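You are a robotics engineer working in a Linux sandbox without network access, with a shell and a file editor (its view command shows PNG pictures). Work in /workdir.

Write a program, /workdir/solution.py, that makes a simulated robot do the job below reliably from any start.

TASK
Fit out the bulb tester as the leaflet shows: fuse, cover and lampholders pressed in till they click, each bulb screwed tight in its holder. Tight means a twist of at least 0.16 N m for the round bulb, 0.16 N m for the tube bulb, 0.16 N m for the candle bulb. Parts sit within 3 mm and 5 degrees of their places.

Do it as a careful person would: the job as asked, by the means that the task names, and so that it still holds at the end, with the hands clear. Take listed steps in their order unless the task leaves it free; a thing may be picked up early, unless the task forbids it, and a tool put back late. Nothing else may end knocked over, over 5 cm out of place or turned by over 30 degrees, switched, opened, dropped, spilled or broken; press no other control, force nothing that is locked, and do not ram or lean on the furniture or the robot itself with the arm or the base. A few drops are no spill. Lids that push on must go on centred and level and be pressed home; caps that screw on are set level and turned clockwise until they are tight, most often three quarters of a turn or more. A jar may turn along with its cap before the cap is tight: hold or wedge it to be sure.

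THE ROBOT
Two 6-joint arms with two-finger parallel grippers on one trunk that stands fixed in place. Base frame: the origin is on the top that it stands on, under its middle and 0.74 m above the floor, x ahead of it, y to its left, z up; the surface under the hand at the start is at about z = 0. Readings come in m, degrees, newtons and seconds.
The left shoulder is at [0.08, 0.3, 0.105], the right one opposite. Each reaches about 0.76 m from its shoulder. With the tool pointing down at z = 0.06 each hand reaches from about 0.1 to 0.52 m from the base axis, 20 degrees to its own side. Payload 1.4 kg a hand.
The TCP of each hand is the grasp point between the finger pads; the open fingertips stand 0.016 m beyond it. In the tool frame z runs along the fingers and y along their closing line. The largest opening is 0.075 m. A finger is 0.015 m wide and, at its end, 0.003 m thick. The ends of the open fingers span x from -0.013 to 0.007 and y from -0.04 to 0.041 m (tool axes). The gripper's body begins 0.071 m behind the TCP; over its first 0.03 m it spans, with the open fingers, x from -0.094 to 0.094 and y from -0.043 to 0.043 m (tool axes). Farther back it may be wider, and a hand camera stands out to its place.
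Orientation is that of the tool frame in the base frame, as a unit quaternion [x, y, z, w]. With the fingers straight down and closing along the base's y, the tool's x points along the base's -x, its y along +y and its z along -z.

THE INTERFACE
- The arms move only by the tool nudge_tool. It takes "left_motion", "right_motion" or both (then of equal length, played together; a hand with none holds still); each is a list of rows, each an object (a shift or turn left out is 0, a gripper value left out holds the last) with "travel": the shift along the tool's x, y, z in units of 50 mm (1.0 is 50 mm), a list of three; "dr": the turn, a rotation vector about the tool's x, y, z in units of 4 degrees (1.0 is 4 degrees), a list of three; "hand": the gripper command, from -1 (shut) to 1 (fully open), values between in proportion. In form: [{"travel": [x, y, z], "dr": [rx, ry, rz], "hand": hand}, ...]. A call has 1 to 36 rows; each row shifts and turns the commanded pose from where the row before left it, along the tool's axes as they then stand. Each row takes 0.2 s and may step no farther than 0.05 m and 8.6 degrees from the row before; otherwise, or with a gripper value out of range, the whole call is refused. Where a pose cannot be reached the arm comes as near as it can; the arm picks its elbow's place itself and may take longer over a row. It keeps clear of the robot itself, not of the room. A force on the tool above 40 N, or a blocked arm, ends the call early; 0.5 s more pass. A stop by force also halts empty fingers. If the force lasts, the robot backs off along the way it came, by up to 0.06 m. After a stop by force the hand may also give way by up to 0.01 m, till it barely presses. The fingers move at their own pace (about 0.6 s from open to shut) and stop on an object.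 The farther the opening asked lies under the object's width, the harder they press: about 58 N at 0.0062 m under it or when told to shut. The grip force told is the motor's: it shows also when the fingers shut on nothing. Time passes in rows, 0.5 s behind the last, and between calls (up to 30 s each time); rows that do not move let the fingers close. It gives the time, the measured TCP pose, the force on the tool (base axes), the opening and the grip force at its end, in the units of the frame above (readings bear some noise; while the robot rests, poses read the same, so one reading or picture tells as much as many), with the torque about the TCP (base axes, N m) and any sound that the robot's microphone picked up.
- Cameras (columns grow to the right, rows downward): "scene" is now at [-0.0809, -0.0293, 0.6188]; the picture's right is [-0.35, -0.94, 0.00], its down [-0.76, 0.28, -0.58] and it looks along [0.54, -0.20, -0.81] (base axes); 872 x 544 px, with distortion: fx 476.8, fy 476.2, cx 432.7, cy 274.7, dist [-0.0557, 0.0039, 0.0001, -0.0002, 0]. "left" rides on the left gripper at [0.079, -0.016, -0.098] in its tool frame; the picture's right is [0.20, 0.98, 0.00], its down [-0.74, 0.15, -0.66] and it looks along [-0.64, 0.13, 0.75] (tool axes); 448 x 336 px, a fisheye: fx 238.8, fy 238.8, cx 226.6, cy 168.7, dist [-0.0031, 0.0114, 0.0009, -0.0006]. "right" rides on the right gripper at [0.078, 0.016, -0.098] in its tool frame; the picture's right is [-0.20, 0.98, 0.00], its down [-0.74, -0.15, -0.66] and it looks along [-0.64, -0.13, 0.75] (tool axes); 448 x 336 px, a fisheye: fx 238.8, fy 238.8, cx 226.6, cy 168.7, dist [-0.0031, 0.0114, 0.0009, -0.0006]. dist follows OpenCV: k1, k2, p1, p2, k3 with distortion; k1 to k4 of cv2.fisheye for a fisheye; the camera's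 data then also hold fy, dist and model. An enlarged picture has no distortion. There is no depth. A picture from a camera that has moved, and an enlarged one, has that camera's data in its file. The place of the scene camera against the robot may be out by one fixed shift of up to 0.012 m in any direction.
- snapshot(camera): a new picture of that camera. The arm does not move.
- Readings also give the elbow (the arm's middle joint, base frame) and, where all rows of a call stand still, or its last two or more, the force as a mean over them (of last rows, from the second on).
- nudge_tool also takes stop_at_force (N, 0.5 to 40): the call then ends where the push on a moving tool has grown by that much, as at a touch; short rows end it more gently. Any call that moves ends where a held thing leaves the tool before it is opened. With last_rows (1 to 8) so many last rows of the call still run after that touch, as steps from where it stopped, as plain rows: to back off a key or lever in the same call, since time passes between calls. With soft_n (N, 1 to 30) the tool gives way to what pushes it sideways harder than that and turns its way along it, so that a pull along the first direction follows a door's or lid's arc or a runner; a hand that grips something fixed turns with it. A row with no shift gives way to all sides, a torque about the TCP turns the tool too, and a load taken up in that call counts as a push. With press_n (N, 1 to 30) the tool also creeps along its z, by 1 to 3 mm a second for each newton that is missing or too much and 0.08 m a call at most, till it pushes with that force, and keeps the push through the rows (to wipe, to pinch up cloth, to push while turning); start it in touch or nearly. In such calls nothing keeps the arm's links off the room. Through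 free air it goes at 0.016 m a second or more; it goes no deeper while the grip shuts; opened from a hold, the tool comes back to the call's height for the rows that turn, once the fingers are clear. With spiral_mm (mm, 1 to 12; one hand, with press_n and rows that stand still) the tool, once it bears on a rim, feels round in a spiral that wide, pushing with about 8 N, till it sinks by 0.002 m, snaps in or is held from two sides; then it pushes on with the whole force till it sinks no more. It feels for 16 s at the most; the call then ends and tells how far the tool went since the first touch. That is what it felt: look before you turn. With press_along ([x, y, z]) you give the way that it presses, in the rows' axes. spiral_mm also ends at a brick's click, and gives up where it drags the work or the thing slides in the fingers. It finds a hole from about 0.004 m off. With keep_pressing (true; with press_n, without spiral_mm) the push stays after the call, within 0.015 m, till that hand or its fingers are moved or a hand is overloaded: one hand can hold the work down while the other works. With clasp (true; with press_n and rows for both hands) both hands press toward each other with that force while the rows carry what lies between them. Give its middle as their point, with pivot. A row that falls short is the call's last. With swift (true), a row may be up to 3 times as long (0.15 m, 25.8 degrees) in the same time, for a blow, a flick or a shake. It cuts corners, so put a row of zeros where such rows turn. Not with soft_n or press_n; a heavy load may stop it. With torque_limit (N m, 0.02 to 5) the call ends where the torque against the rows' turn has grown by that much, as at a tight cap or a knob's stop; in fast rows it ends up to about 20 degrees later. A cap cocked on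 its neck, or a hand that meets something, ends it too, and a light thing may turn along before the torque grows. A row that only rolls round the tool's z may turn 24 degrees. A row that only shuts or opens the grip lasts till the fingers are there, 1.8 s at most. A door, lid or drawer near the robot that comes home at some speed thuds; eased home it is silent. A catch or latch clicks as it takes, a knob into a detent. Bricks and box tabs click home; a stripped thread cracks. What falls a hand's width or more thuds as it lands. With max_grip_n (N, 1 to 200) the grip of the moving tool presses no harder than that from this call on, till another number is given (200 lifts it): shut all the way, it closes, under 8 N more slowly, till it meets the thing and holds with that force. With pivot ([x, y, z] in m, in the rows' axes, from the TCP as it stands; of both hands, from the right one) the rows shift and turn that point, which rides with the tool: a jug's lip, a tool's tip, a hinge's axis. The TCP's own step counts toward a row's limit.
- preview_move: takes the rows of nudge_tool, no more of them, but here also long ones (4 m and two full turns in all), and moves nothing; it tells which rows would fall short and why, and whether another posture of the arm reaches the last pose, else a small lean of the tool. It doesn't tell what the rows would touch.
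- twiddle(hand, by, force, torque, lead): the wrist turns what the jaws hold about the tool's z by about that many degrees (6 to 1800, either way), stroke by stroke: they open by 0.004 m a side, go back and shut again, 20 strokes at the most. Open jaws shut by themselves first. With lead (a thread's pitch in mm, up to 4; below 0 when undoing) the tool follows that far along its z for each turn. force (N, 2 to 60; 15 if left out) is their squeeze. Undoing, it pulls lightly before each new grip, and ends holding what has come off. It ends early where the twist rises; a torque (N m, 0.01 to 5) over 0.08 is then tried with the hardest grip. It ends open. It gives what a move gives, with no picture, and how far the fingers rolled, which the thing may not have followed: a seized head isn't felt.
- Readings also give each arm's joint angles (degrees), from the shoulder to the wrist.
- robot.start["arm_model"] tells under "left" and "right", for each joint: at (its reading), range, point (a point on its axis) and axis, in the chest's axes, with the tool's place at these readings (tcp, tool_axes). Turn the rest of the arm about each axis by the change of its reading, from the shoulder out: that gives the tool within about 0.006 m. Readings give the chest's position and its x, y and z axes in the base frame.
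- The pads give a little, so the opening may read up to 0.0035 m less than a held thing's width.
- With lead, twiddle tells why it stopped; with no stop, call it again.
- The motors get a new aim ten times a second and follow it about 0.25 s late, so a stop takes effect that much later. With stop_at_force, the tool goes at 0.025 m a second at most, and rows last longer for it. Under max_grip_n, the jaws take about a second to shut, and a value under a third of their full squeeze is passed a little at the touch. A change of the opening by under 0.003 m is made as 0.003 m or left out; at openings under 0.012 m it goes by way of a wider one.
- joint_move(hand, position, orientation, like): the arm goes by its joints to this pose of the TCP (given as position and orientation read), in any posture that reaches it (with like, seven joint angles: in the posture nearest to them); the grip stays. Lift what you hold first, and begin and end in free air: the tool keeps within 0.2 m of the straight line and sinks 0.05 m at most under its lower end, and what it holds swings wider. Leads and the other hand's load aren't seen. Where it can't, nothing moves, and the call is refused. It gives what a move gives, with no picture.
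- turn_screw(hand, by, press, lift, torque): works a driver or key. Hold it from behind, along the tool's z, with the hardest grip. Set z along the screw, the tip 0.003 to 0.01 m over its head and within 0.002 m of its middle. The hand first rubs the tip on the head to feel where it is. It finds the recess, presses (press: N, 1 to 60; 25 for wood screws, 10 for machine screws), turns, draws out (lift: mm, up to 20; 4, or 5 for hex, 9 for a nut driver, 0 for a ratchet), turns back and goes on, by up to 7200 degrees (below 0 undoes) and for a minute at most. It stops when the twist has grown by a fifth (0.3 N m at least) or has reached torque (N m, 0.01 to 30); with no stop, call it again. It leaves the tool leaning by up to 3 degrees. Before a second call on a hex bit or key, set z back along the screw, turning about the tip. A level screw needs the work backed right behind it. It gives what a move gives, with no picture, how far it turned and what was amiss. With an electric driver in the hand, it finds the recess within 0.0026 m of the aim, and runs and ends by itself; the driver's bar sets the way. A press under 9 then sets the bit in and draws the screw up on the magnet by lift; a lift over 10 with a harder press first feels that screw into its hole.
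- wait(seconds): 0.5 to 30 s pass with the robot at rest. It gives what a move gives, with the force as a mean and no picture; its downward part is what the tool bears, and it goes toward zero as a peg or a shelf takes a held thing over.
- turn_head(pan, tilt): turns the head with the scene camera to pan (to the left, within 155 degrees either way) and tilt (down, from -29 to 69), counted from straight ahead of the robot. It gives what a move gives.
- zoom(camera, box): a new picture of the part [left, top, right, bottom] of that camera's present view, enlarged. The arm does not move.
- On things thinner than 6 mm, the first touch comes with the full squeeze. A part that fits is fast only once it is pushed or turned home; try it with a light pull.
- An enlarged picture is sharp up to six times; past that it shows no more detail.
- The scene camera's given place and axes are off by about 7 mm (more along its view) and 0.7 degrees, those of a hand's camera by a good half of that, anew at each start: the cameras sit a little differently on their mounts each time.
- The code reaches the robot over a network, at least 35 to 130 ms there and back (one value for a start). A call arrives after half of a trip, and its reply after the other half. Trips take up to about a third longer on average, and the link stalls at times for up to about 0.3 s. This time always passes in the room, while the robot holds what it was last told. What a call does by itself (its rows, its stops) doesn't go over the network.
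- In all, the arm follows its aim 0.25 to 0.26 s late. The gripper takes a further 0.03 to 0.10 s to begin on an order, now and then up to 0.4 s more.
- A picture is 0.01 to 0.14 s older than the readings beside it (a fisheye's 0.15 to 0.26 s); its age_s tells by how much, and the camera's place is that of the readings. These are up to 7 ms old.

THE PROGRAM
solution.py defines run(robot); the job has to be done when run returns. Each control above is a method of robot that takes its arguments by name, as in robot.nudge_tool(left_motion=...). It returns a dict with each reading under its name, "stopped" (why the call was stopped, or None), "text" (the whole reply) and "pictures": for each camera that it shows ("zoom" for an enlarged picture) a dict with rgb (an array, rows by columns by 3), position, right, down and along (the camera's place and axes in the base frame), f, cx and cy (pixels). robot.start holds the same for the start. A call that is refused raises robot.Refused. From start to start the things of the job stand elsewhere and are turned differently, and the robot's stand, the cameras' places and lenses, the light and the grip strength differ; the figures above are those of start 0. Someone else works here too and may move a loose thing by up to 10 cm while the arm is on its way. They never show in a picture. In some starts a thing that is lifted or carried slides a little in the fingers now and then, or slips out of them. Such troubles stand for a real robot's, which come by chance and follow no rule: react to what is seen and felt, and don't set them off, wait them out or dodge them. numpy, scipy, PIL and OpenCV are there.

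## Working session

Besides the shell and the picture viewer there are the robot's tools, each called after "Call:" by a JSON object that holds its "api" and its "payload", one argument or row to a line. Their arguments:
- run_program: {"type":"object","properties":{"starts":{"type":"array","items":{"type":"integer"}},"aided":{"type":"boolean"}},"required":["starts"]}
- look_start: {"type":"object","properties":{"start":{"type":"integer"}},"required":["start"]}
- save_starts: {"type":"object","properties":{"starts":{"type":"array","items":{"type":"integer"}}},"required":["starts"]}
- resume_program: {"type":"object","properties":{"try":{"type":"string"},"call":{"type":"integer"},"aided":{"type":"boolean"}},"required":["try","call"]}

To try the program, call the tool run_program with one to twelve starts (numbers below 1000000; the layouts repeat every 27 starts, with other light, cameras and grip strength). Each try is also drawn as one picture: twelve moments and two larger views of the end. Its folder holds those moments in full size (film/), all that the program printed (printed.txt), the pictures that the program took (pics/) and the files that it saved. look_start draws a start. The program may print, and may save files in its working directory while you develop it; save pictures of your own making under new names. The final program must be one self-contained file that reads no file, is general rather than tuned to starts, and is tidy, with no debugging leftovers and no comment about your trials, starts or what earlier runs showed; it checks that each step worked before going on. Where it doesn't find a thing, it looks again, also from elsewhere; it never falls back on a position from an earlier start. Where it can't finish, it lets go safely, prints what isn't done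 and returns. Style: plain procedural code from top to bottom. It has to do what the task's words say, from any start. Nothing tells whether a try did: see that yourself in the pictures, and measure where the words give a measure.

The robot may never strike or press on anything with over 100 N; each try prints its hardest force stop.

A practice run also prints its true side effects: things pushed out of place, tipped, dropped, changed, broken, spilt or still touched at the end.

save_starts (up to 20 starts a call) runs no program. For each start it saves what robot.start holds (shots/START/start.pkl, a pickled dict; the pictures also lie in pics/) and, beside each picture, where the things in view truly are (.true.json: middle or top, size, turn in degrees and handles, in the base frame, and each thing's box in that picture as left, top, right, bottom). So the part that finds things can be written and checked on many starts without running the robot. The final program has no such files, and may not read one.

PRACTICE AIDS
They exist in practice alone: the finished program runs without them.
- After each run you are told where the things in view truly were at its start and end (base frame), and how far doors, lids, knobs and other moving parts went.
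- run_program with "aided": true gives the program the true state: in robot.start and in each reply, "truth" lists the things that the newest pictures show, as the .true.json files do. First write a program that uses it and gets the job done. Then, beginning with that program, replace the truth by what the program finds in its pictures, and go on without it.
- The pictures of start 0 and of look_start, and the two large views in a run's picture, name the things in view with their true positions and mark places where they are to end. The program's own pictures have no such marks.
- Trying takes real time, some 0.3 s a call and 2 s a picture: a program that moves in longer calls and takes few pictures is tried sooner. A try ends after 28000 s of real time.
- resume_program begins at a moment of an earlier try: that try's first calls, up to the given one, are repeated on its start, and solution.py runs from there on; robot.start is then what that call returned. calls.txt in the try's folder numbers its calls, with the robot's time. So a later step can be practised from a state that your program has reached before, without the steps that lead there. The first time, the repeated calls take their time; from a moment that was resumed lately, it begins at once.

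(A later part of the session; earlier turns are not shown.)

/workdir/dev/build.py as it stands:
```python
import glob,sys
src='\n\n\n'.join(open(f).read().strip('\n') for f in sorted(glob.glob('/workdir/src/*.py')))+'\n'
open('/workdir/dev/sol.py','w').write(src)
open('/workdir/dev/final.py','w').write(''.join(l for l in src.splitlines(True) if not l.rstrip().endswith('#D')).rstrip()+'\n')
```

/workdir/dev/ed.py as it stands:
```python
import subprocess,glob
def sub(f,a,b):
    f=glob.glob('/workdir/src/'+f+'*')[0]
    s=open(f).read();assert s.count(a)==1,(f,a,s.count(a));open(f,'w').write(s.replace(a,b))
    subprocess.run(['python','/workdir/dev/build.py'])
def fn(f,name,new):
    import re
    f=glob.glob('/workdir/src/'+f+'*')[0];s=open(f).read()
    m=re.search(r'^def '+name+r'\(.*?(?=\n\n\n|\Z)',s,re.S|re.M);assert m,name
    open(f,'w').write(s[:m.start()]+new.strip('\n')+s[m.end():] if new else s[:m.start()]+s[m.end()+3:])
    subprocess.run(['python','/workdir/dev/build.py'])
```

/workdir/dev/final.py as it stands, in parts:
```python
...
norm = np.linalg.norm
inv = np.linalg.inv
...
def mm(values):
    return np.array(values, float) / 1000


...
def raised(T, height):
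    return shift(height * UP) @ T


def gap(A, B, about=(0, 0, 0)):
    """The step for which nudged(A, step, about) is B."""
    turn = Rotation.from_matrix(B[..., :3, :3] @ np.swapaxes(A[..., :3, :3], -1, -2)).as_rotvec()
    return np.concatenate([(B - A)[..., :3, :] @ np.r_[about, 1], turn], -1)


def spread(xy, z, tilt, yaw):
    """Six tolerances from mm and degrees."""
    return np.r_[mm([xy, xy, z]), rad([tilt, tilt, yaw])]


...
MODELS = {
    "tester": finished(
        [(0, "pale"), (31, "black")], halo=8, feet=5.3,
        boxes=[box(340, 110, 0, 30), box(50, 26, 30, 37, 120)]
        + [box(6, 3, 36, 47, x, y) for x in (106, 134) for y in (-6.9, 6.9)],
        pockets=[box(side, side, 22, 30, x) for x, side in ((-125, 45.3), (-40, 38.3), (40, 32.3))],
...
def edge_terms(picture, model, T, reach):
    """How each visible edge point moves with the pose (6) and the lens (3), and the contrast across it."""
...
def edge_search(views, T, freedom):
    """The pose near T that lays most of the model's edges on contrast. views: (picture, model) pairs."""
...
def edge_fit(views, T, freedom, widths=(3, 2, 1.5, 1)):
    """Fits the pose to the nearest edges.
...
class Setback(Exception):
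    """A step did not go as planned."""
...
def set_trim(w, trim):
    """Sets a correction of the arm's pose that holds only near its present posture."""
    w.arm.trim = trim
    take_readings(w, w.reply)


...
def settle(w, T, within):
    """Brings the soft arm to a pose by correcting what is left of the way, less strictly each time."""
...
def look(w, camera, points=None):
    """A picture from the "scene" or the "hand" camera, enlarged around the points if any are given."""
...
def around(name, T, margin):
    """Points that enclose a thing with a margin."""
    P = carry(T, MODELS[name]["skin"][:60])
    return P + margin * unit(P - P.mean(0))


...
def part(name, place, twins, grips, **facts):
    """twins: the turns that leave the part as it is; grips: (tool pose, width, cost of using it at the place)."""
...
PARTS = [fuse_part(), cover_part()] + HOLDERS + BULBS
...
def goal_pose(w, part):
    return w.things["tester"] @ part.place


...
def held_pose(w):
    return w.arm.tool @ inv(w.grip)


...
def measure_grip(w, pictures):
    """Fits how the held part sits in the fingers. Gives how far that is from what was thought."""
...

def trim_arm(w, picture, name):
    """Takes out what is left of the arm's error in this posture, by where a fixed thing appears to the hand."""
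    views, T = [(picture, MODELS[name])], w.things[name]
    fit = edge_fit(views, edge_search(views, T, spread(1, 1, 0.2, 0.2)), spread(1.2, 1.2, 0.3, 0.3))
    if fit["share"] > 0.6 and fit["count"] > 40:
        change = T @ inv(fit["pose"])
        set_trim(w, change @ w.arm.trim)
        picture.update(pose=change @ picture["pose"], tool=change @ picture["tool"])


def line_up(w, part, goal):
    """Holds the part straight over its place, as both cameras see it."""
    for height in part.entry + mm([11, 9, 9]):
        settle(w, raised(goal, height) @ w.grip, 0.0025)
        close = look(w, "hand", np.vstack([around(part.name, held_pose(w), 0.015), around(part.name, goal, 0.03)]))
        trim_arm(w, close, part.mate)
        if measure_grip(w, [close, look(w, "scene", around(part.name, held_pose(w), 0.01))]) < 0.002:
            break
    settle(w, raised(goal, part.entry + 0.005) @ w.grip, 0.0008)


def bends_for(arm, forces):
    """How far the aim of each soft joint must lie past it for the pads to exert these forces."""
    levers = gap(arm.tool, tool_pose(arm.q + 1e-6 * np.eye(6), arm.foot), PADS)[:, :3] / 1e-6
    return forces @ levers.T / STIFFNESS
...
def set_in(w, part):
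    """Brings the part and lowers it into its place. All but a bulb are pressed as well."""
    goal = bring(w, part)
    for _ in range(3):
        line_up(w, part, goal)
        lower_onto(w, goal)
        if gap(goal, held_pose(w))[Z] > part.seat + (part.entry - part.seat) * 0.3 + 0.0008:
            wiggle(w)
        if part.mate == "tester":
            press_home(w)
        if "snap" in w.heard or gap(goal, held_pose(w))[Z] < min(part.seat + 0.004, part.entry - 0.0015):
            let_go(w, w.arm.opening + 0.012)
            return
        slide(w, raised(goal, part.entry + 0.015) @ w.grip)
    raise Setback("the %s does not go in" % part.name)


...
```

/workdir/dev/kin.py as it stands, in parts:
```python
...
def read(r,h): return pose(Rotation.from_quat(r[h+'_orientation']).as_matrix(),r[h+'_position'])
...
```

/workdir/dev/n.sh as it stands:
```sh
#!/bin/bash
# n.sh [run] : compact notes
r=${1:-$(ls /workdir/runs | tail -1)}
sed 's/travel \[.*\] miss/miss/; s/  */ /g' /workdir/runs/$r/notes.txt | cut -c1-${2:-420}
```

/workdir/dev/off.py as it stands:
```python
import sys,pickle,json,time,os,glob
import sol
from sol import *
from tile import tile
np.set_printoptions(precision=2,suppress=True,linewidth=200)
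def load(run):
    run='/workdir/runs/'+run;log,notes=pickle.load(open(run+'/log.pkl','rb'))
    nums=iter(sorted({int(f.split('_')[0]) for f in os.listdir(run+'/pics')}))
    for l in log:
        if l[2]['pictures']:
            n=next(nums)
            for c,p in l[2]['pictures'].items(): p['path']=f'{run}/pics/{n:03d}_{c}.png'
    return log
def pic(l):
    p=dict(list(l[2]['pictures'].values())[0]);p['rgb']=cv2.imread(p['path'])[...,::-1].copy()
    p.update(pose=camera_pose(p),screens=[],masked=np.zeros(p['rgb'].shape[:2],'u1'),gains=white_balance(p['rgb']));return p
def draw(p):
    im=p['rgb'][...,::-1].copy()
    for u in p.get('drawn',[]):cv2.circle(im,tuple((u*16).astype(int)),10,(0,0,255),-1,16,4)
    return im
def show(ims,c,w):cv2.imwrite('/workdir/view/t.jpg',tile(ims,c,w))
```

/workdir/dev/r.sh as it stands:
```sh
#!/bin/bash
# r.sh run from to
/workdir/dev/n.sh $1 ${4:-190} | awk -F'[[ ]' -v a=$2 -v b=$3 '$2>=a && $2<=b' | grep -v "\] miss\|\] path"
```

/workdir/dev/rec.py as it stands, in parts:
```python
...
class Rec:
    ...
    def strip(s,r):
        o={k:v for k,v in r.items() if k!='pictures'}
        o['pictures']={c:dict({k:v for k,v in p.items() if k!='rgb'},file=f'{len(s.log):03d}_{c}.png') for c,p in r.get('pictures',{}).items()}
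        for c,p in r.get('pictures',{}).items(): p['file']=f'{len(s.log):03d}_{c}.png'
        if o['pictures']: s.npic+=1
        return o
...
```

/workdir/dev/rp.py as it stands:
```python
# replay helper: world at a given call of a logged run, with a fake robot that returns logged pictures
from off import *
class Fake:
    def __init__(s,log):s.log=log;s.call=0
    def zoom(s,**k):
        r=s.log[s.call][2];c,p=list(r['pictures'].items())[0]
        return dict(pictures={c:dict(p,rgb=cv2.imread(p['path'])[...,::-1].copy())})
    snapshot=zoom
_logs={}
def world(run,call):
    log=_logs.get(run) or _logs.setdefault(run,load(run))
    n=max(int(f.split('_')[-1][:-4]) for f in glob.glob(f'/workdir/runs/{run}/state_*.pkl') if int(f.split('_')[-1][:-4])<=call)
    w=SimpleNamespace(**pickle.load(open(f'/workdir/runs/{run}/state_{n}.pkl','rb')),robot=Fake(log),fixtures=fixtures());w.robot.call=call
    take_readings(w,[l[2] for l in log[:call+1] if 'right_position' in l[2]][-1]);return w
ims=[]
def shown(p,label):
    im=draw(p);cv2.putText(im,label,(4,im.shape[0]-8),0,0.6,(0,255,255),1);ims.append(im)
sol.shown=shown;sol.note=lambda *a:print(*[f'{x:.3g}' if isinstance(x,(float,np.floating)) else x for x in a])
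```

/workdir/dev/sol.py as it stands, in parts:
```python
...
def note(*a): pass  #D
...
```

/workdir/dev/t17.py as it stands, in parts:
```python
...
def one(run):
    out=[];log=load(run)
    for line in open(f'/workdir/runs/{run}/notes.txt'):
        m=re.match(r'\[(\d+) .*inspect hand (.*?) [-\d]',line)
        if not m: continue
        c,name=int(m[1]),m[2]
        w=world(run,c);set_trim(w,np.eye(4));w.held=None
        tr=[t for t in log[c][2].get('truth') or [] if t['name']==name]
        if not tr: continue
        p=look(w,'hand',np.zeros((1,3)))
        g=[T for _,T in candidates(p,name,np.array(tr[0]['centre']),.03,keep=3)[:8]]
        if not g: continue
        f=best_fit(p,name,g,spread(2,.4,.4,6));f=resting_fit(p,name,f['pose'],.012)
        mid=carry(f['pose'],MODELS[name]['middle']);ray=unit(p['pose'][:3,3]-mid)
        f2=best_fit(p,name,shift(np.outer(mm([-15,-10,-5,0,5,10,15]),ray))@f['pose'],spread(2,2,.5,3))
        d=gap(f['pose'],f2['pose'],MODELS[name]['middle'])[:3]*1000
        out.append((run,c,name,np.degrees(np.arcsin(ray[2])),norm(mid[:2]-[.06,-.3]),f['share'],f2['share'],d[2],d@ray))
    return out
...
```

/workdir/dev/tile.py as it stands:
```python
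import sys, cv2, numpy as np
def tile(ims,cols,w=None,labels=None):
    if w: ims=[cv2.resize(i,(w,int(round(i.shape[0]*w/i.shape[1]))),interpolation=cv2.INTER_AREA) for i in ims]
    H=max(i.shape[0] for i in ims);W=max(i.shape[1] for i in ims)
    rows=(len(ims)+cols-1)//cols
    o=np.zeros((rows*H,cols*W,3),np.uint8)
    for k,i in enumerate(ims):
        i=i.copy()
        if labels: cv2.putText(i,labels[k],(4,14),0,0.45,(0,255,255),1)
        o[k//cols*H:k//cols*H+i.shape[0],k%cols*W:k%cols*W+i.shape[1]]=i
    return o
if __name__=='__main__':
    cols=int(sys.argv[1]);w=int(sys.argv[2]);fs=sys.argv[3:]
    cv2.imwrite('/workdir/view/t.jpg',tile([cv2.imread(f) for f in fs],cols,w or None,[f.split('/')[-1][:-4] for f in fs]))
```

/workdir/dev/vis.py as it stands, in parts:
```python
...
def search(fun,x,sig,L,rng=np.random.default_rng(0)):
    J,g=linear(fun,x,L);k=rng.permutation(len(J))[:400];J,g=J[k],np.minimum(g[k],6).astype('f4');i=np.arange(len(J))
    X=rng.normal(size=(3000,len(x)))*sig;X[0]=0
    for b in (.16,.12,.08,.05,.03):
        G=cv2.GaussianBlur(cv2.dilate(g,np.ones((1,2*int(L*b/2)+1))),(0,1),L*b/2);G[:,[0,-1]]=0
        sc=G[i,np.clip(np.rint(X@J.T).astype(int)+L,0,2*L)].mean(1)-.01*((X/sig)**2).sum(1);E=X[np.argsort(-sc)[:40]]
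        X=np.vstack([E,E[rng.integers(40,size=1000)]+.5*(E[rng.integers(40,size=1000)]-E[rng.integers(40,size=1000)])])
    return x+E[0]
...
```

View /workdir/view/t.jpg

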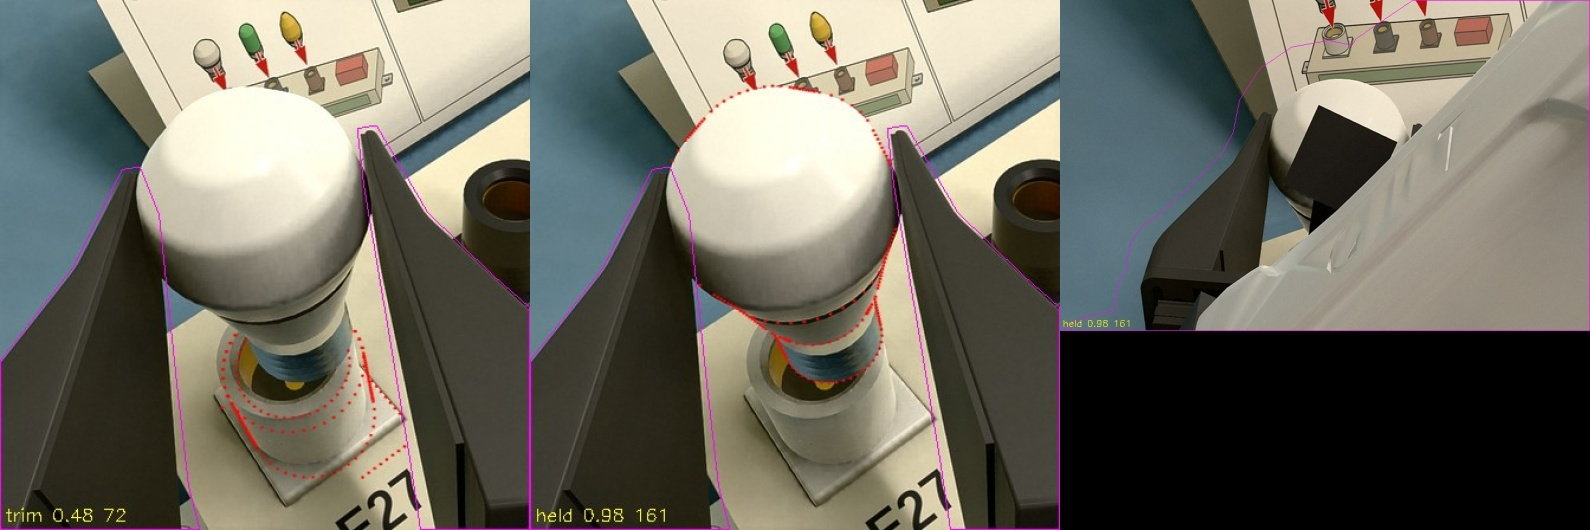

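```bash
cd /workdir/dev; cat > t21.py <<'E'
from rp import *
import rp,re
sol.note=lambda*a:0
out=[]
for line in open('/tmp/trims.txt'):
    f=line.split();run,call,share=f[0],int(f[1][1:]),float(f[5])
    if share>=float(sys.argv[1]):continue
    w=world(run,call);part=PARTS[len(w.done)];set_trim(w,np.eye(4))
    notes=open(f'/workdir/runs/{run}/notes.txt').read()
    lining=bool(re.search(r'\[%d .*\] held'%(call+1),notes));name=part.mate if lining else 'tester'
    w.things.pop(part.name,None);w.held=None
    p=look(w,'hand',around(part.name,goal_pose(w,part),.03))
    p['screens'].append((MODELS[part.name],raised(goal_pose(w,part),part.entry+.011 if lining else part.seat/2)))
    views,T=[(p,MODELS[name])],w.things[name];s='%s %d %s/%s %.2f:'%(run,call,part.name[:5],name[:5],share)
    for k in (1,2,4):
        fr=spread(k,k,.2*k**.5,.2*k**.5)
        G=edge_search(views,T,fr)
        if k>1:G=edge_search(views,G,spread(1,1,.2,.2))
        fit=edge_fit(views,G,spread(1.2,1.2,.3,.3))
        d=gap(w.arm.tool,T@inv(fit['pose'])@w.arm.tool)
        s+='  %.2f %d %s'%(fit['share'],fit['count'],(d[:3]*1000).round(1))
    print(s)
    if share<.72:edge_terms(p,MODELS[name],fit['pose'],1);shown(p,'%s %d %.2f'%(run,call,fit['share']))
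show(ims,5,320)
E
OMP_NUM_THREADS=1 python t21.py 0.78
```

```text
029_start10 229 brown/teste 0.75:  0.79 103 [-0.6 -0.4 -0.6]  0.77 101 [-0.4 -0.3 -0.7]  0.78 104 [-1.  -0.8 -0.5]
029_start19 486 candl/teste 0.78:  0.93 89 [-0.9  1.  -0.4]  0.85 84 [-0.8  0.5 -0.6]  0.85 84 [-0.4  0.5 -0.6]
029_start19 531 candl/teste 0.78:  0.91 102 [-0.2 -0.9 -0.5]  0.88 100 [-0.1 -1.  -0.4]  0.89 100 [-0.1 -1.2 -0.4]
029_start5 462 candl/brown 0.55:  0.56 83 [-1.1  0.8  1.6]  0.81 129 [-4.6  0.7 -1.6]  0.82 131 [-4.1  0.6 -1.9]
030_start12 276 brown/teste 0.67:  0.60 88 [-0.2 -0.7 -1.3]  0.65 95 [-0.1 -0.7 -1.3]  0.68 102 [-0.1 -0.6 -1.3]
030_start12 305 round/white 0.76:  0.77 146 [-0.4 -1.6 -1.3]  0.81 155 [-0.5 -1.  -1.5]  0.77 145 [-0.6 -0.9 -2. ]
030_start12 395 tube /teste 0.72:  0.94 120 [-1.1  0.8 -0.6]  0.96 124 [-1.5  1.2 -0.7]  0.97 124 [-1.3  1.  -0.7]
030_start18 356 round/teste 0.78:  0.85 94 [0.9 0.2 0.2]  0.86 95 [0.5 0.1 0.2]  0.86 95 [0.7 0.2 0.3]
030_start23 250 brown/teste 0.76:  0.77 92 [-0.3 -0.6 -0.9]  0.79 94 [-0.7 -0.6 -0.8]  0.78 93 [-0.6 -0.7 -0.8]
030_start23 440 candl/brown 0.78:  0.78 115 [-0.5 -0.1 -1.4]  0.80 118 [-0.6  0.7 -1.3]  0.84 123 [ 0.5  1.8 -1.5]
030_start9 304 round/white 0.50:  0.50 85 [ 0.3 -0.3 -0.3]  0.81 148 [-4.   1.4 -0.4]  0.82 150 [-4.3  1.6 -0. ]
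030_start9 445 candl/brown 0.70:  0.71 106 [-2.7 -0.  -1.8]  0.77 116 [-5.6 -0.5 -1.3]  0.77 115 [-5.8 -0.2 -1.3]
033_start27 314 round/teste 0.78:  0.72 78 [-0.6  0.2  0.4]  0.74 86 [-0.8  0.2  0.3]  0.90 120 [-0.7  0.3  0.4]
033_start56 242 brown/teste 0.77:  0.82 122 [-1.3 -0.  -0.5]  0.80 114 [-1.4 -0.  -0.4]  0.82 121 [-1.5 -0.2 -0.3]
033_start56 295 round/teste 0.78:  0.96 109 [-2.  -1.2 -1.2]  0.95 108 [-1.8 -1.  -1.3]  0.95 108 [-1.5 -1.  -1.4]
033_start58 286 brown/teste 0.77:  0.77 102 [-0.1 -2.3 -0. ]  0.82 109 [-0.5 -2.4  0.1]  0.83 109 [ 1.2 -1.9 -0.5]
033_start63 305 round/white 0.46:  0.44 82 [-1.2  0.5 -1.1]  0.46 84 [-0.9 -0.1 -1.6]  0.84 147 [-5.8  1.9  0. ]
033_start63 323 round/teste 0.77:  0.78 74 [-2.3  0.3  0.3]  0.78 75 [-2.7 -0.2  0.2]  0.79 76 [-2.5 -0.3  0.1]
033_start67 454 candl/brown 0.77:  0.77 136 [ 1.9 -2.4 -1.3]  0.85 149 [ 1.  -4.4 -1.1]  0.85 149 [ 1.2 -4.5 -1. ]
033_start72 272 brown/teste 0.69:  0.68 102 [ 0.5 -1.6 -0.5]  0.74 111 [-0.2 -2.1 -0.3]  0.75 112 [ 0.  -1.9 -0.4]
034_start103 381 round/teste 0.73:  0.88 64 [ 0.4 -0.3 -0.3]  0.96 70 [ 0.9  0.1 -0.1]  0.95 69 [ 0.7 -0.1 -0.3]
034_start82 616 round/white 0.50:  0.47 78 [-0.3 -1.1  2.2]  0.59 91 [-5.  -1.2 -1.6]  0.64 100 [-5.5 -1.7 -1.5]
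034_start90 348 round/white 0.48:  0.46 67 [-0.8 -2.  -0.4]  0.44 67 [-1.5 -2.5 -0.5]  0.82 136 [-5.9 -0.8  0.5]
034_start95 382 brown/teste 0.75:  0.77 101 [-1.1 -1.5 -1.4]  0.81 105 [-1.6 -1.8 -1.2]  0.76 99 [-1.8 -2.1 -1.1]
034_start95 420 round/white 0.41:  0.42 59 [-0.5  1.6  1.1]  0.95 134 [-1.2  2.1 -3.4]  0.92 129 [-1.4  2.1 -3.3]
034_start95 526 tube /black 0.56:  0.56 70 [-1.  -1.9 -1.1]  0.98 124 [-2.1 -2.1 -1.9]  0.99 125 [-2.5 -2.5 -1.7]
034_start95 529 tube /black 0.49:  0.52 64 [ 0.2 -1.2 -1.4]  0.98 123 [-2.  -2.2 -2. ]  0.98 123 [-1.9 -2.1 -1.9]
```

View /workdir/view/t.jpg

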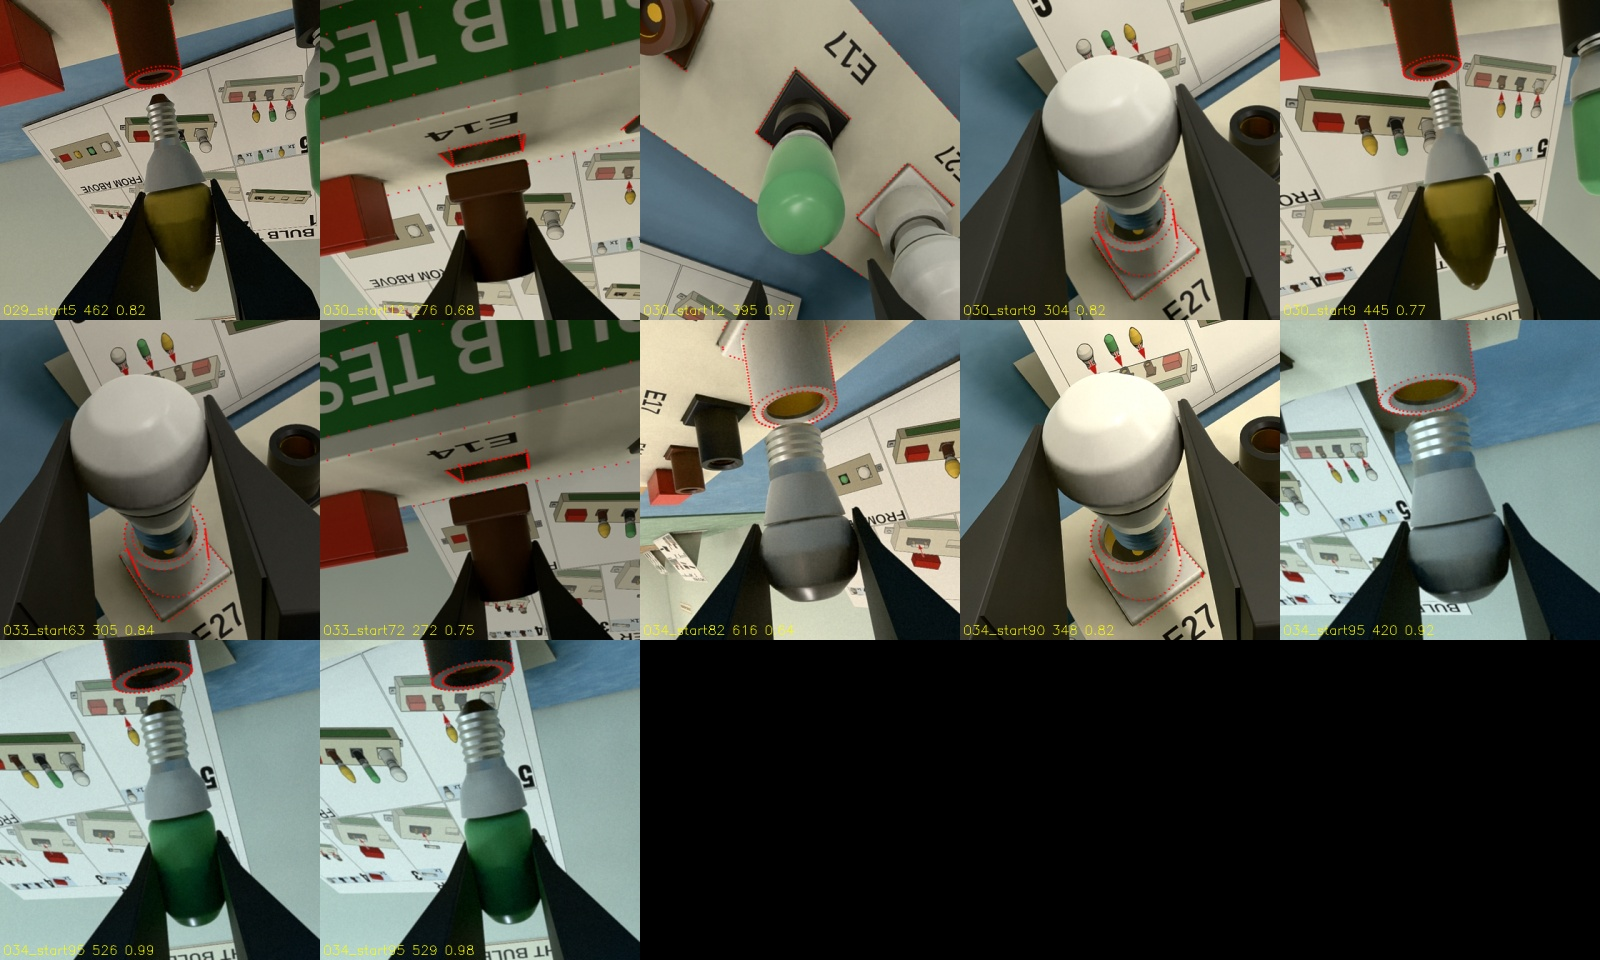

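```bash
cd /workdir/dev; for n in "round bulb" "tube bulb" "candle bulb"; do echo $n; cat ../runs/0{29,30,33,34}_*/notes.txt | grep "set in $n" | sed 's/.*\[//; s/\]//' | awk '{printf "%.1f\n",$3}' | sort -n | tr '\n' ' '; echo; done; grep -c WIGGLED ../runs/0{29,30,33,34}_*/notes.txt | grep -v ":0"; python - <<'E'
from ed import *
fn('g','trim_arm','''def trim_arm(w, picture, name):
    """Takes out what is left of the arm's error in this posture, by where a fixed thing appears to the hand.

    Gives how large that error was, or infinity where the thing could not be made out.
    """
    views, T, fit = [(picture, MODELS[name])], w.things[name], dict(share=-1)
    for size in (1, 2, 4, 4):
        guess = edge_search(views, T, spread(size, size, 0.3, 0.3)) if size > 1 else T
        wider = edge_fit(views, edge_search(views, guess, spread(1, 1, 0.2, 0.2)), spread(1.2, 1.2, 0.3, 0.3))
        if wider["share"] > fit["share"] + 0.04:
            fit = wider
        if fit["share"] > 0.9:
            break
    edge_terms(picture, MODELS[name], fit["pose"], 1); shown(picture, "trim %.2f %d" % (fit["share"], fit["count"]))  #D
    d = gap(w.arm.tool, T @ inv(fit["pose"]) @ w.arm.tool); note("trim", fit["share"], fit["count"], d[:3] * 1000, np.degrees(d[3:]))  #D
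    if fit["share"] < 0.6 or fit["count"] < 35:
        return np.inf
    change = T @ inv(fit["pose"])
    set_trim(w, change @ w.arm.trim)
    picture.update(pose=change @ picture["pose"], tool=change @ picture["tool"])
    return norm(gap(w.arm.tool, change @ w.arm.tool)[:3])
''')
fn('g','line_up','''def line_up(w, part, goal):
    """Holds the part straight over its place, as both cameras see it."""
    error = np.inf
    for height in part.entry + mm([11, 8, 14]):
        settle(w, raised(goal, height) @ w.grip, 0.0025)
        close = look(w, "hand", np.vstack([around(part.name, held_pose(w), 0.015), around(part.name, goal, 0.03)]))
        error = min(error, trim_arm(w, close, part.mate))
        slip = measure_grip(w, [close, look(w, "scene", around(part.name, held_pose(w), 0.01))])
        if slip < 0.002 and error < 0.003:
            break
    if np.isinf(error):
        raise Setback("can't see the place of the " + part.name)
    settle(w, raised(goal, part.entry + 0.005) @ w.grip, 0.0008)
''')
E
./r.sh 034_start82 222 280 | grep -v "lower\|FREE\|vs truth"
```

```text
round bulb
7.8 7.8 8.0 8.0 8.1 8.2 8.2 8.3 8.3 8.3 8.3 8.3 8.4 8.4 8.5 8.6 8.6 8.6 8.6 8.6 8.7 8.7 8.7 8.7 8.7 8.7 8.8 8.8 8.9 8.9 9.0 9.2 9.2 9.5 9.8 10.2 10.9 11.1 11.9 11.9 12.9 
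tube bulb
6.0 6.0 6.5 6.5 6.5 6.6 6.6 6.6 6.6 6.7 6.7 6.8 6.8 6.8 6.9 6.9 6.9 6.9 6.9 6.9 7.0 7.0 7.0 7.0 7.1 7.1 7.2 7.3 7.3 7.3 7.3 7.4 7.5 7.5 7.7 9.1 9.9 10.2 10.3 10.4 
candle bulb
5.5 6.1 6.1 6.2 6.2 6.2 6.2 6.3 6.3 6.5 6.5 6.5 6.6 6.6 6.6 6.7 6.7 6.7 6.8 6.8 6.8 6.9 6.9 6.9 7.1 7.1 7.2 7.2 7.2 7.2 7.3 7.4 7.5 7.5 7.6 7.7 8.1 8.4 9.5 10.6 
../runs/029_start10/notes.txt:1
../runs/030_start12/notes.txt:1
../runs/030_start9/notes.txt:1
../runs/033_start59/notes.txt:1
../runs/033_start64/notes.txt:1
../runs/033_start65/notes.txt:1
../runs/033_start71/notes.txt:1
../runs/034_start103/notes.txt:1
../runs/034_start95/notes.txt:1
[223 404s r812] jaws 38.4 40.6 None
[225 406s r815] held 0.967 116 [-0.19 -0.18 0.26] [-0.96 0.89 0.27]
[229 417s r828] trim 0.848 196 [-0.43 -1.17 -0.68] [ 0.19 -0.06 0.17]
[230 417s r829] held 0.942 178 [-0.5 -0.04 0.81] [ 1.29 0.57 -0.04]
[239 429s r843] press 12 68.2
[239 429s r843] set in white lampholder [2.89 0.71 4.15]
[242 434s r847] plan white lampholder stop 1 cost 0.491 0.163 0.328 tilts [1.52 0. ] [-1. -1.]
[246 440s r855] inspect hand white lampholder 0.0956 0.277 0.922 214 83.6 False
[246 440s r855] hand sees white lampholder [-2.08 0.42 0.15] [-2.64 2.32 0.95]
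[251 449s r860] jaws 38.4 44.6 None
[252 451s r862] press 12 65.9
[253 454s r866] press 20 65.5
[254 457s r870] press 28 63.6
[255 461s r875] press 35 63.2
[255 461s r875] SETBACK fit_part the white lampholder does not click
[262 471s r883] SAVED 262
[262 471s r885] plan white lampholder stop 1 cost 0.637 0.32 0.317 tilts [4.33 0. ] [ 1. -1.]
[267 480s r894] inspect hand white lampholder 0.09 0.211 0.964 217 82.9 False
[267 480s r894] hand sees white lampholder [0.59 1.69 0.09] [-0.08 -0.27 -0.37]
[273 490s r900] jaws 38.4 44.6 None
[274 492s r903] press 12 65.4
[275 495s r906] press 20 65.3
[276 498s r910] press 28 65.2
[277 502s r915] nudge {} F [-0.8 -0.8 -1.7] M [-0.04 0.05 0.02] open 38.4 44.3 ['heard: snap']
[277 502s r915] press 35 snap 64.7
[280 506s r918] DONE white lampholder
[280 506s r918] SAVED 280
[280 506s r919] plan black lampholder stop 1 cost 0.504 0.24 0.264 tilts [0.13 0. ] [ 1. -1.]
```

```bash
cd /workdir/dev; for r in ../runs/0{29,30,33,34}_*; do echo -n "$(basename $r | sed 's/start//'):"; grep "\] press.*snap" $r/notes.txt | awk '{printf "%s,",$5}'; echo -n " "; done; echo; OMP_NUM_THREADS=1 python - <<'E'
from off import *
log=load('034_start82');last=None
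for i in range(230,281):
    r=log[i][2];k=[(t['centre'],t['tilt'],t['yaw']) for t in r.get('truth') or [] if t['name']=='white lampholder']
    if k!=last:print(i,r.get('right_gripper_width'),k)
    last=k
E
```

```text
029_0:20,20,28,20,28, 029_10:12,20,20,20,20, 029_11:20,28,20,20,28, 029_12: 029_13:20,20,20,20,20, 029_14:20,20,28,28,28, 029_19:12,20,20,20,28, 029_22: 029_4:28,20,28,28, 029_5:20,20,28,28,28, 029_7:20,12,28,28,28, 029_9: 030_12:20,20,28,20,20, 030_17:20,20,28,20,20, 030_18:12,20,20,20, 030_2:20,20,28,28,28, 030_20:12,20,20,28,28, 030_21:20,20,28,20,28, 030_22:20,20,20,28,20, 030_23:20,20,20,20,28, 030_24:20,28,20,28,28, 030_25:20,20,20,20,20, 030_26:20,12,20,20,28, 030_9:12,20,20,28,28, 033_27:20,20,20,28,20, 033_56:20,20,28,28,20, 033_58:28,20,28,28,28, 033_59:12,20,20,28,28, 033_62:12,20,20,20,20, 033_63:20,28,28,20,20, 033_64:20,20,28,28,28, 033_65:20,20,20,20,20, 033_67:12,20,20,28,28, 033_71:20,20,20,28,28, 033_72:20,20,28,28,28, 033_74:20,28,20,28, 034_100:20,28,20, 034_103:12,20,28,20,28, 034_107:12,20,20,20,20, 034_81:12,20,20,28,28, 034_82:12,20,35,20,28, 034_84:20,20,20,28,28, 034_85:20,20,28,20,20, 034_88:20,28,28,20, 034_90:28,20,28,20,28, 034_93: 034_95:20,12,20,20,20, 034_96:20,28,28,20, 
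230 None [([0.295, -0.095, 0.071], 1, -135.0)]
231 0.0384 [([0.293, -0.095, 0.062], 1, -135.0)]
232 0.0384 [([0.293, -0.095, 0.058], 1, -135.0)]
233 0.0384 [([0.293, -0.096, 0.056], 1, -134.0)]
234 0.0384 [([0.293, -0.096, 0.055], 1, -135.0)]
235 0.0384 [([0.294, -0.095, 0.055], 0, -134.0)]
236 0.0384 [([0.294, -0.095, 0.054], 3, -135.0)]
237 0.0384 [([0.294, -0.094, 0.054], 3, -135.0)]
239 0.0384 [([0.294, -0.095, 0.054], 4, -134.0)]
240 0.0384 [([0.295, -0.095, 0.054], 4, -134.0)]
251 0.0384 [([0.295, -0.095, 0.054], 3, -134.0)]
252 0.0384 [([0.295, -0.095, 0.054], 4, -134.0)]
254 0.0384 [([0.295, -0.095, 0.052], 4, -135.0)]
277 0.0384 [([0.294, -0.095, 0.051], 3, -135.0)]
```

```bash
cd /workdir/dev; python - <<'E'
from ed import *
sub('g','part.seat + (part.entry - part.seat) * 0.3 + 0.0008:','max(part.seat + 0.0015, 0.003):')
sub('g','min(part.seat + 0.004, part.entry - 0.0015)','min(part.seat + 0.003, part.entry - 0.0015)')
E
./r.sh 034_start82 478 488;./r.sh 034_start85 241 251;  OMP_NUM_THREADS=1 python - <<'E'
from off import *
o=[]
for run,a,b,n in(('034_start82',484,488,'brown lampholder'),('034_start85',247,251,'white lampholder')):
  log=load(run);last=None
  for i in range(a,b):
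    r=log[i][2];k=[(t['centre'],t['tilt'],t['yaw']) for t in r.get('truth') or [] if t['name']==n]
    print(i,log[i][0],r.get('right_gripper_width'),k)
    if r['pictures']:o.append(cv2.imread(list(r['pictures'].values())[0]['path']))
show(o,2,500)
E
```

```text
[479 952s r1653] inspect hand brown lampholder 0.909 0.909 0.961 220 89 False
[479 952s r1653] hand sees brown lampholder [0.4 0.44 0.35] [-0.25 -0. -0.19]
[485 963s r1659] jaws 25.8 43.6 None
[487 965s r1663] SETBACK fit_part can't see how the brown lampholder sits in the fingers
[244 431s r802] inspect hand white lampholder 0.808 0.919 0.957 224 93.1 False
[244 431s r802] hand sees white lampholder [ 0.02 0.68 -0.37] [0.16 0.01 0.35]
[248 439s r807] jaws 38.7 39.6 None
[250 441s r811] SETBACK fit_part can't see how the white lampholder sits in the fingers
484 nudge_tool 0.0382 [([0.189, -0.055, 0.015], 94, -93.0)]
485 nudge_tool 0.0258 [([0.189, -0.055, 0.015], 94, -93.0)]
486 nudge_tool 0.026 [([0.189, -0.056, 0.024], 68, 79.0)]
487 zoom None [([0.189, -0.056, 0.024], 68, 79.0)]
247 nudge_tool 0.0513 [([0.095, -0.074, 0.022], 0, -116.0)]
248 nudge_tool 0.0387 [([0.094, -0.075, 0.022], 0, -116.0)]
249 nudge_tool 0.0383 [([0.094, -0.074, 0.024], 0, -116.0)]
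250 zoom None [([0.094, -0.074, 0.024], 0, -116.0)]
```

View /workdir/view/t.jpg

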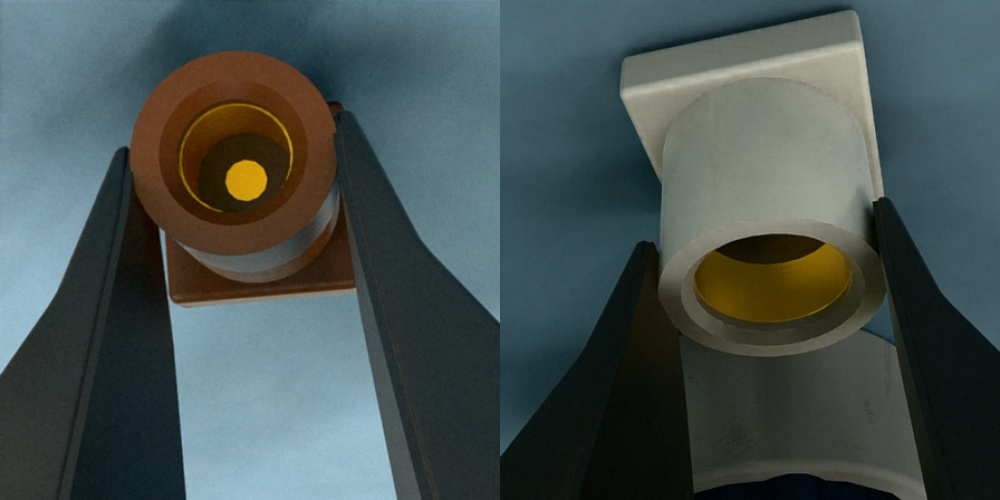

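```bash
cd /workdir/dev; python - <<'E'
import glob,re,numpy as np
for f in sorted(glob.glob('/workdir/runs/0[23][0-9]_*/notes.txt')):
    run=f.split('/')[3]
    if run<'028':continue
    L=[re.sub(' +',' ',l.strip()) for l in open(f) if re.search(r'\] (held|SETBACK|INJECT|plan|set in|DONE)',l)]
    part=''
    for i,l in enumerate(L):
        if '] plan' in l:part=l.split('plan ')[1].split(' stop')[0]
        if '] held' in l:
            a,b=[np.array(x.split(),float) for x in re.findall(r'\[([-\d. ]+)\]',l)]
            if np.linalg.norm(a)>3.5 or np.linalg.norm(b)>12:print(run,l.split()[0],part[:8],a.round(),b.round(),'->',' '.join(L[i+1].split()[3:])[:60] if i+1<len(L) else '')
        if 'slipped' in l and 'INJECT' not in L[i-1]:print('   SLIP',run,l.split()[0],part[:8],'after',L[i-1][:70])
E
```

```text
028_start1 [105 cartridg [ 2. -1. -5.] [-0.  8. -3.] -> held 0.856 173 [-0.84 -0.07 1.18] [ 0.52 -1.88 -0.35]
   SLIP 028_start1 [224 brown la after [215 366s r465] plan brown lampholder stop 20 cost 4.73 2.08 0.799 til
028_start1 [363 tube bul [ 1.  0. -6.] [-2.  0. -2.] -> held 0.867 228 [ 0.01 -0.31 2.19] [-0.13 -0.17 -0.83]
028_start3 [263 round bu [ 4. -0. -4.] [10. 30.  6.] -> set in round bulb [ 2.66 -0.95 17.22]
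028_start9 [238 brown la [-1.  0.  4.] [ 2. -0.  1.] -> plan brown lampholder stop 1 cost 3.98 1.29 2.69 tilts [35.6
028_start9 [308 round bu [ 3. -0. -2.] [ 3. 14.  4.] -> set in round bulb [ 2.61 0.32 11.59]
029_start11 [89 cartridg [-4. -1.  3.] [-2.  1.  1.] -> plan cartridge fuse stop 1 cost 1.74 0.772 0.967 tilts [0.48
   SLIP 029_start13 [146 white la after [145 239s r429] held 0.934 127 [-0.01 -0.17 0.4 ] [ 0.16 0.04 -0.05]
029_start19 [369 tube bul [ 2. -0.  3.] [-1. -2. -0.] -> held 0.881 282 [ 0.22 -0.28 -0.48] [-1.57 0.17 -0.28]
030_start12 [147 fuse cov [-4. -0.  3.] [  4. -16.   2.] -> set in fuse cover [-0.62 -5.54 0.63]
030_start18 [372 tube bul [2. 0. 4.] [-0. -3. -0.] -> held 0.826 270 [-0.11 -0.23 0.61] [-0.11 0.48 0.52]
030_start18 [447 candle b [-0.  0.  4.] [-0.  2. -3.] -> plan candle bulb stop 1 cost 1.21 0.174 1.04 tilts [21.5 60.
   SLIP 030_start2 [200 brown la after [199 327s r543] held 0.96 119 [-0.32 -0.25 -0.27] [0.02 0.29 0.64]
030_start23 [300 round bu [ 4.  0. -2.] [-1. -0. -1.] -> held 0.754 156 [ 0.31 -0.17 0.03] [ 0.16 0.97 -0.28]
   SLIP 030_start25 [301 round bu after [300 495s r715] SETBACK fit_part the arm was stopped: stopped in row 4
033_start27 [230 brown la [-4. -0.  9.] [  1. -19.   0.] -> held 0.878 201 [-0.72 -0.08 -0.03] [-0.39 3.83 0.08]
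033_start58 [427 tube bul [ 2. -1.  3.] [ 0. -2.  0.] -> held 0.733 239 [ 1.08 0.56 -0.17] [ 0.72 -0.72 -0.27]
033_start63 [249 brown la [-5. -0.  9.] [  9. -16.   6.] -> held 0.902 248 [-0.18 -0. 0.26] [-0.43 0.17 -0.19]
   SLIP 033_start67 [329 tube bul after [317 576s r873] plan tube bulb stop 16 cost 4.31 0.834 0.24 tilts [33.
034_start100 [116 cartridg [ 2. -0.  4.] [ 1. 14.  1.] -> INJECT cartridge fuse [ 670.67 -337.73 69.18]
034_start103 [140 cartridg [ 2.  1. -4.] [-0.  1. -1.] -> set in cartridge fuse [-2.3 2.23 3.58]
034_start103 [556 candle b [-2. -3.  1.] [-12.  39.  -2.] -> plan candle bulb stop 15 cost 3.2 0.136 0.197 tilts [16.27 3
034_start107 [443 round bu [-2. -1. -4.] [-2.  0. -0.] -> INJECT round bulb [ 666.07 -286.71 109.54]
   SLIP 034_start81 [242 white la after [241 442s r828] held 0.95 114 [-0.21 0.04 -0.09] [ 0.98 -0.62 -0.53]
034_start81 [464 brown la [-3. -0. 10.] [ 18. -14.   8.] -> plan brown lampholder stop 1 cost 0.578 0.0474 0.531 tilts [
   SLIP 034_start81 [653 tube bul after [652 1249s r1803] held 0.951 116 [-0.71 -0.16 0.89] [ 0.05 -0.11 0.29]
034_start82 [515 brown la [-3.  0.  8.] [ 1. -5.  1.] -> held 0.956 260 [-0.53 -0.17 0.9 ] [ 2.28 -3.26 1.11]
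034_start85 [92 cartridg [2. 0. 3.] [-1.  0.  1.] -> INJECT cartridge fuse [ 646.19 -312.03 69.64]
   SLIP 034_start85 [277 white la after [276 500s r889] held 1 98 [-0.6 -0.03 0.46] [-0.13 0.14 -0.02]
   SLIP 034_start88 [304 brown la after [303 554s r939] held 0.968 91 [ 0.38 -0.27 -0.37] [ 0.18 -0.48 -0.18]
034_start90 [386 round bu [-4. -0.  3.] [-1.  1.  1.] -> INJECT round bulb [698.1 -80.1 47.8]
034_start90 [413 round bu [-7. -0.  1.] [ 2. -1. -4.] -> plan round bulb stop 1 cost 1.12 0.114 1 tilts [19.16 60. ] 
034_start96 [192 fuse cov [2. 0. 3.] [-1. -2. -1.] -> held 0.988 84 [ 0.05 -0.07 -0.11] [ 0.18 -0.18 0.23]
```

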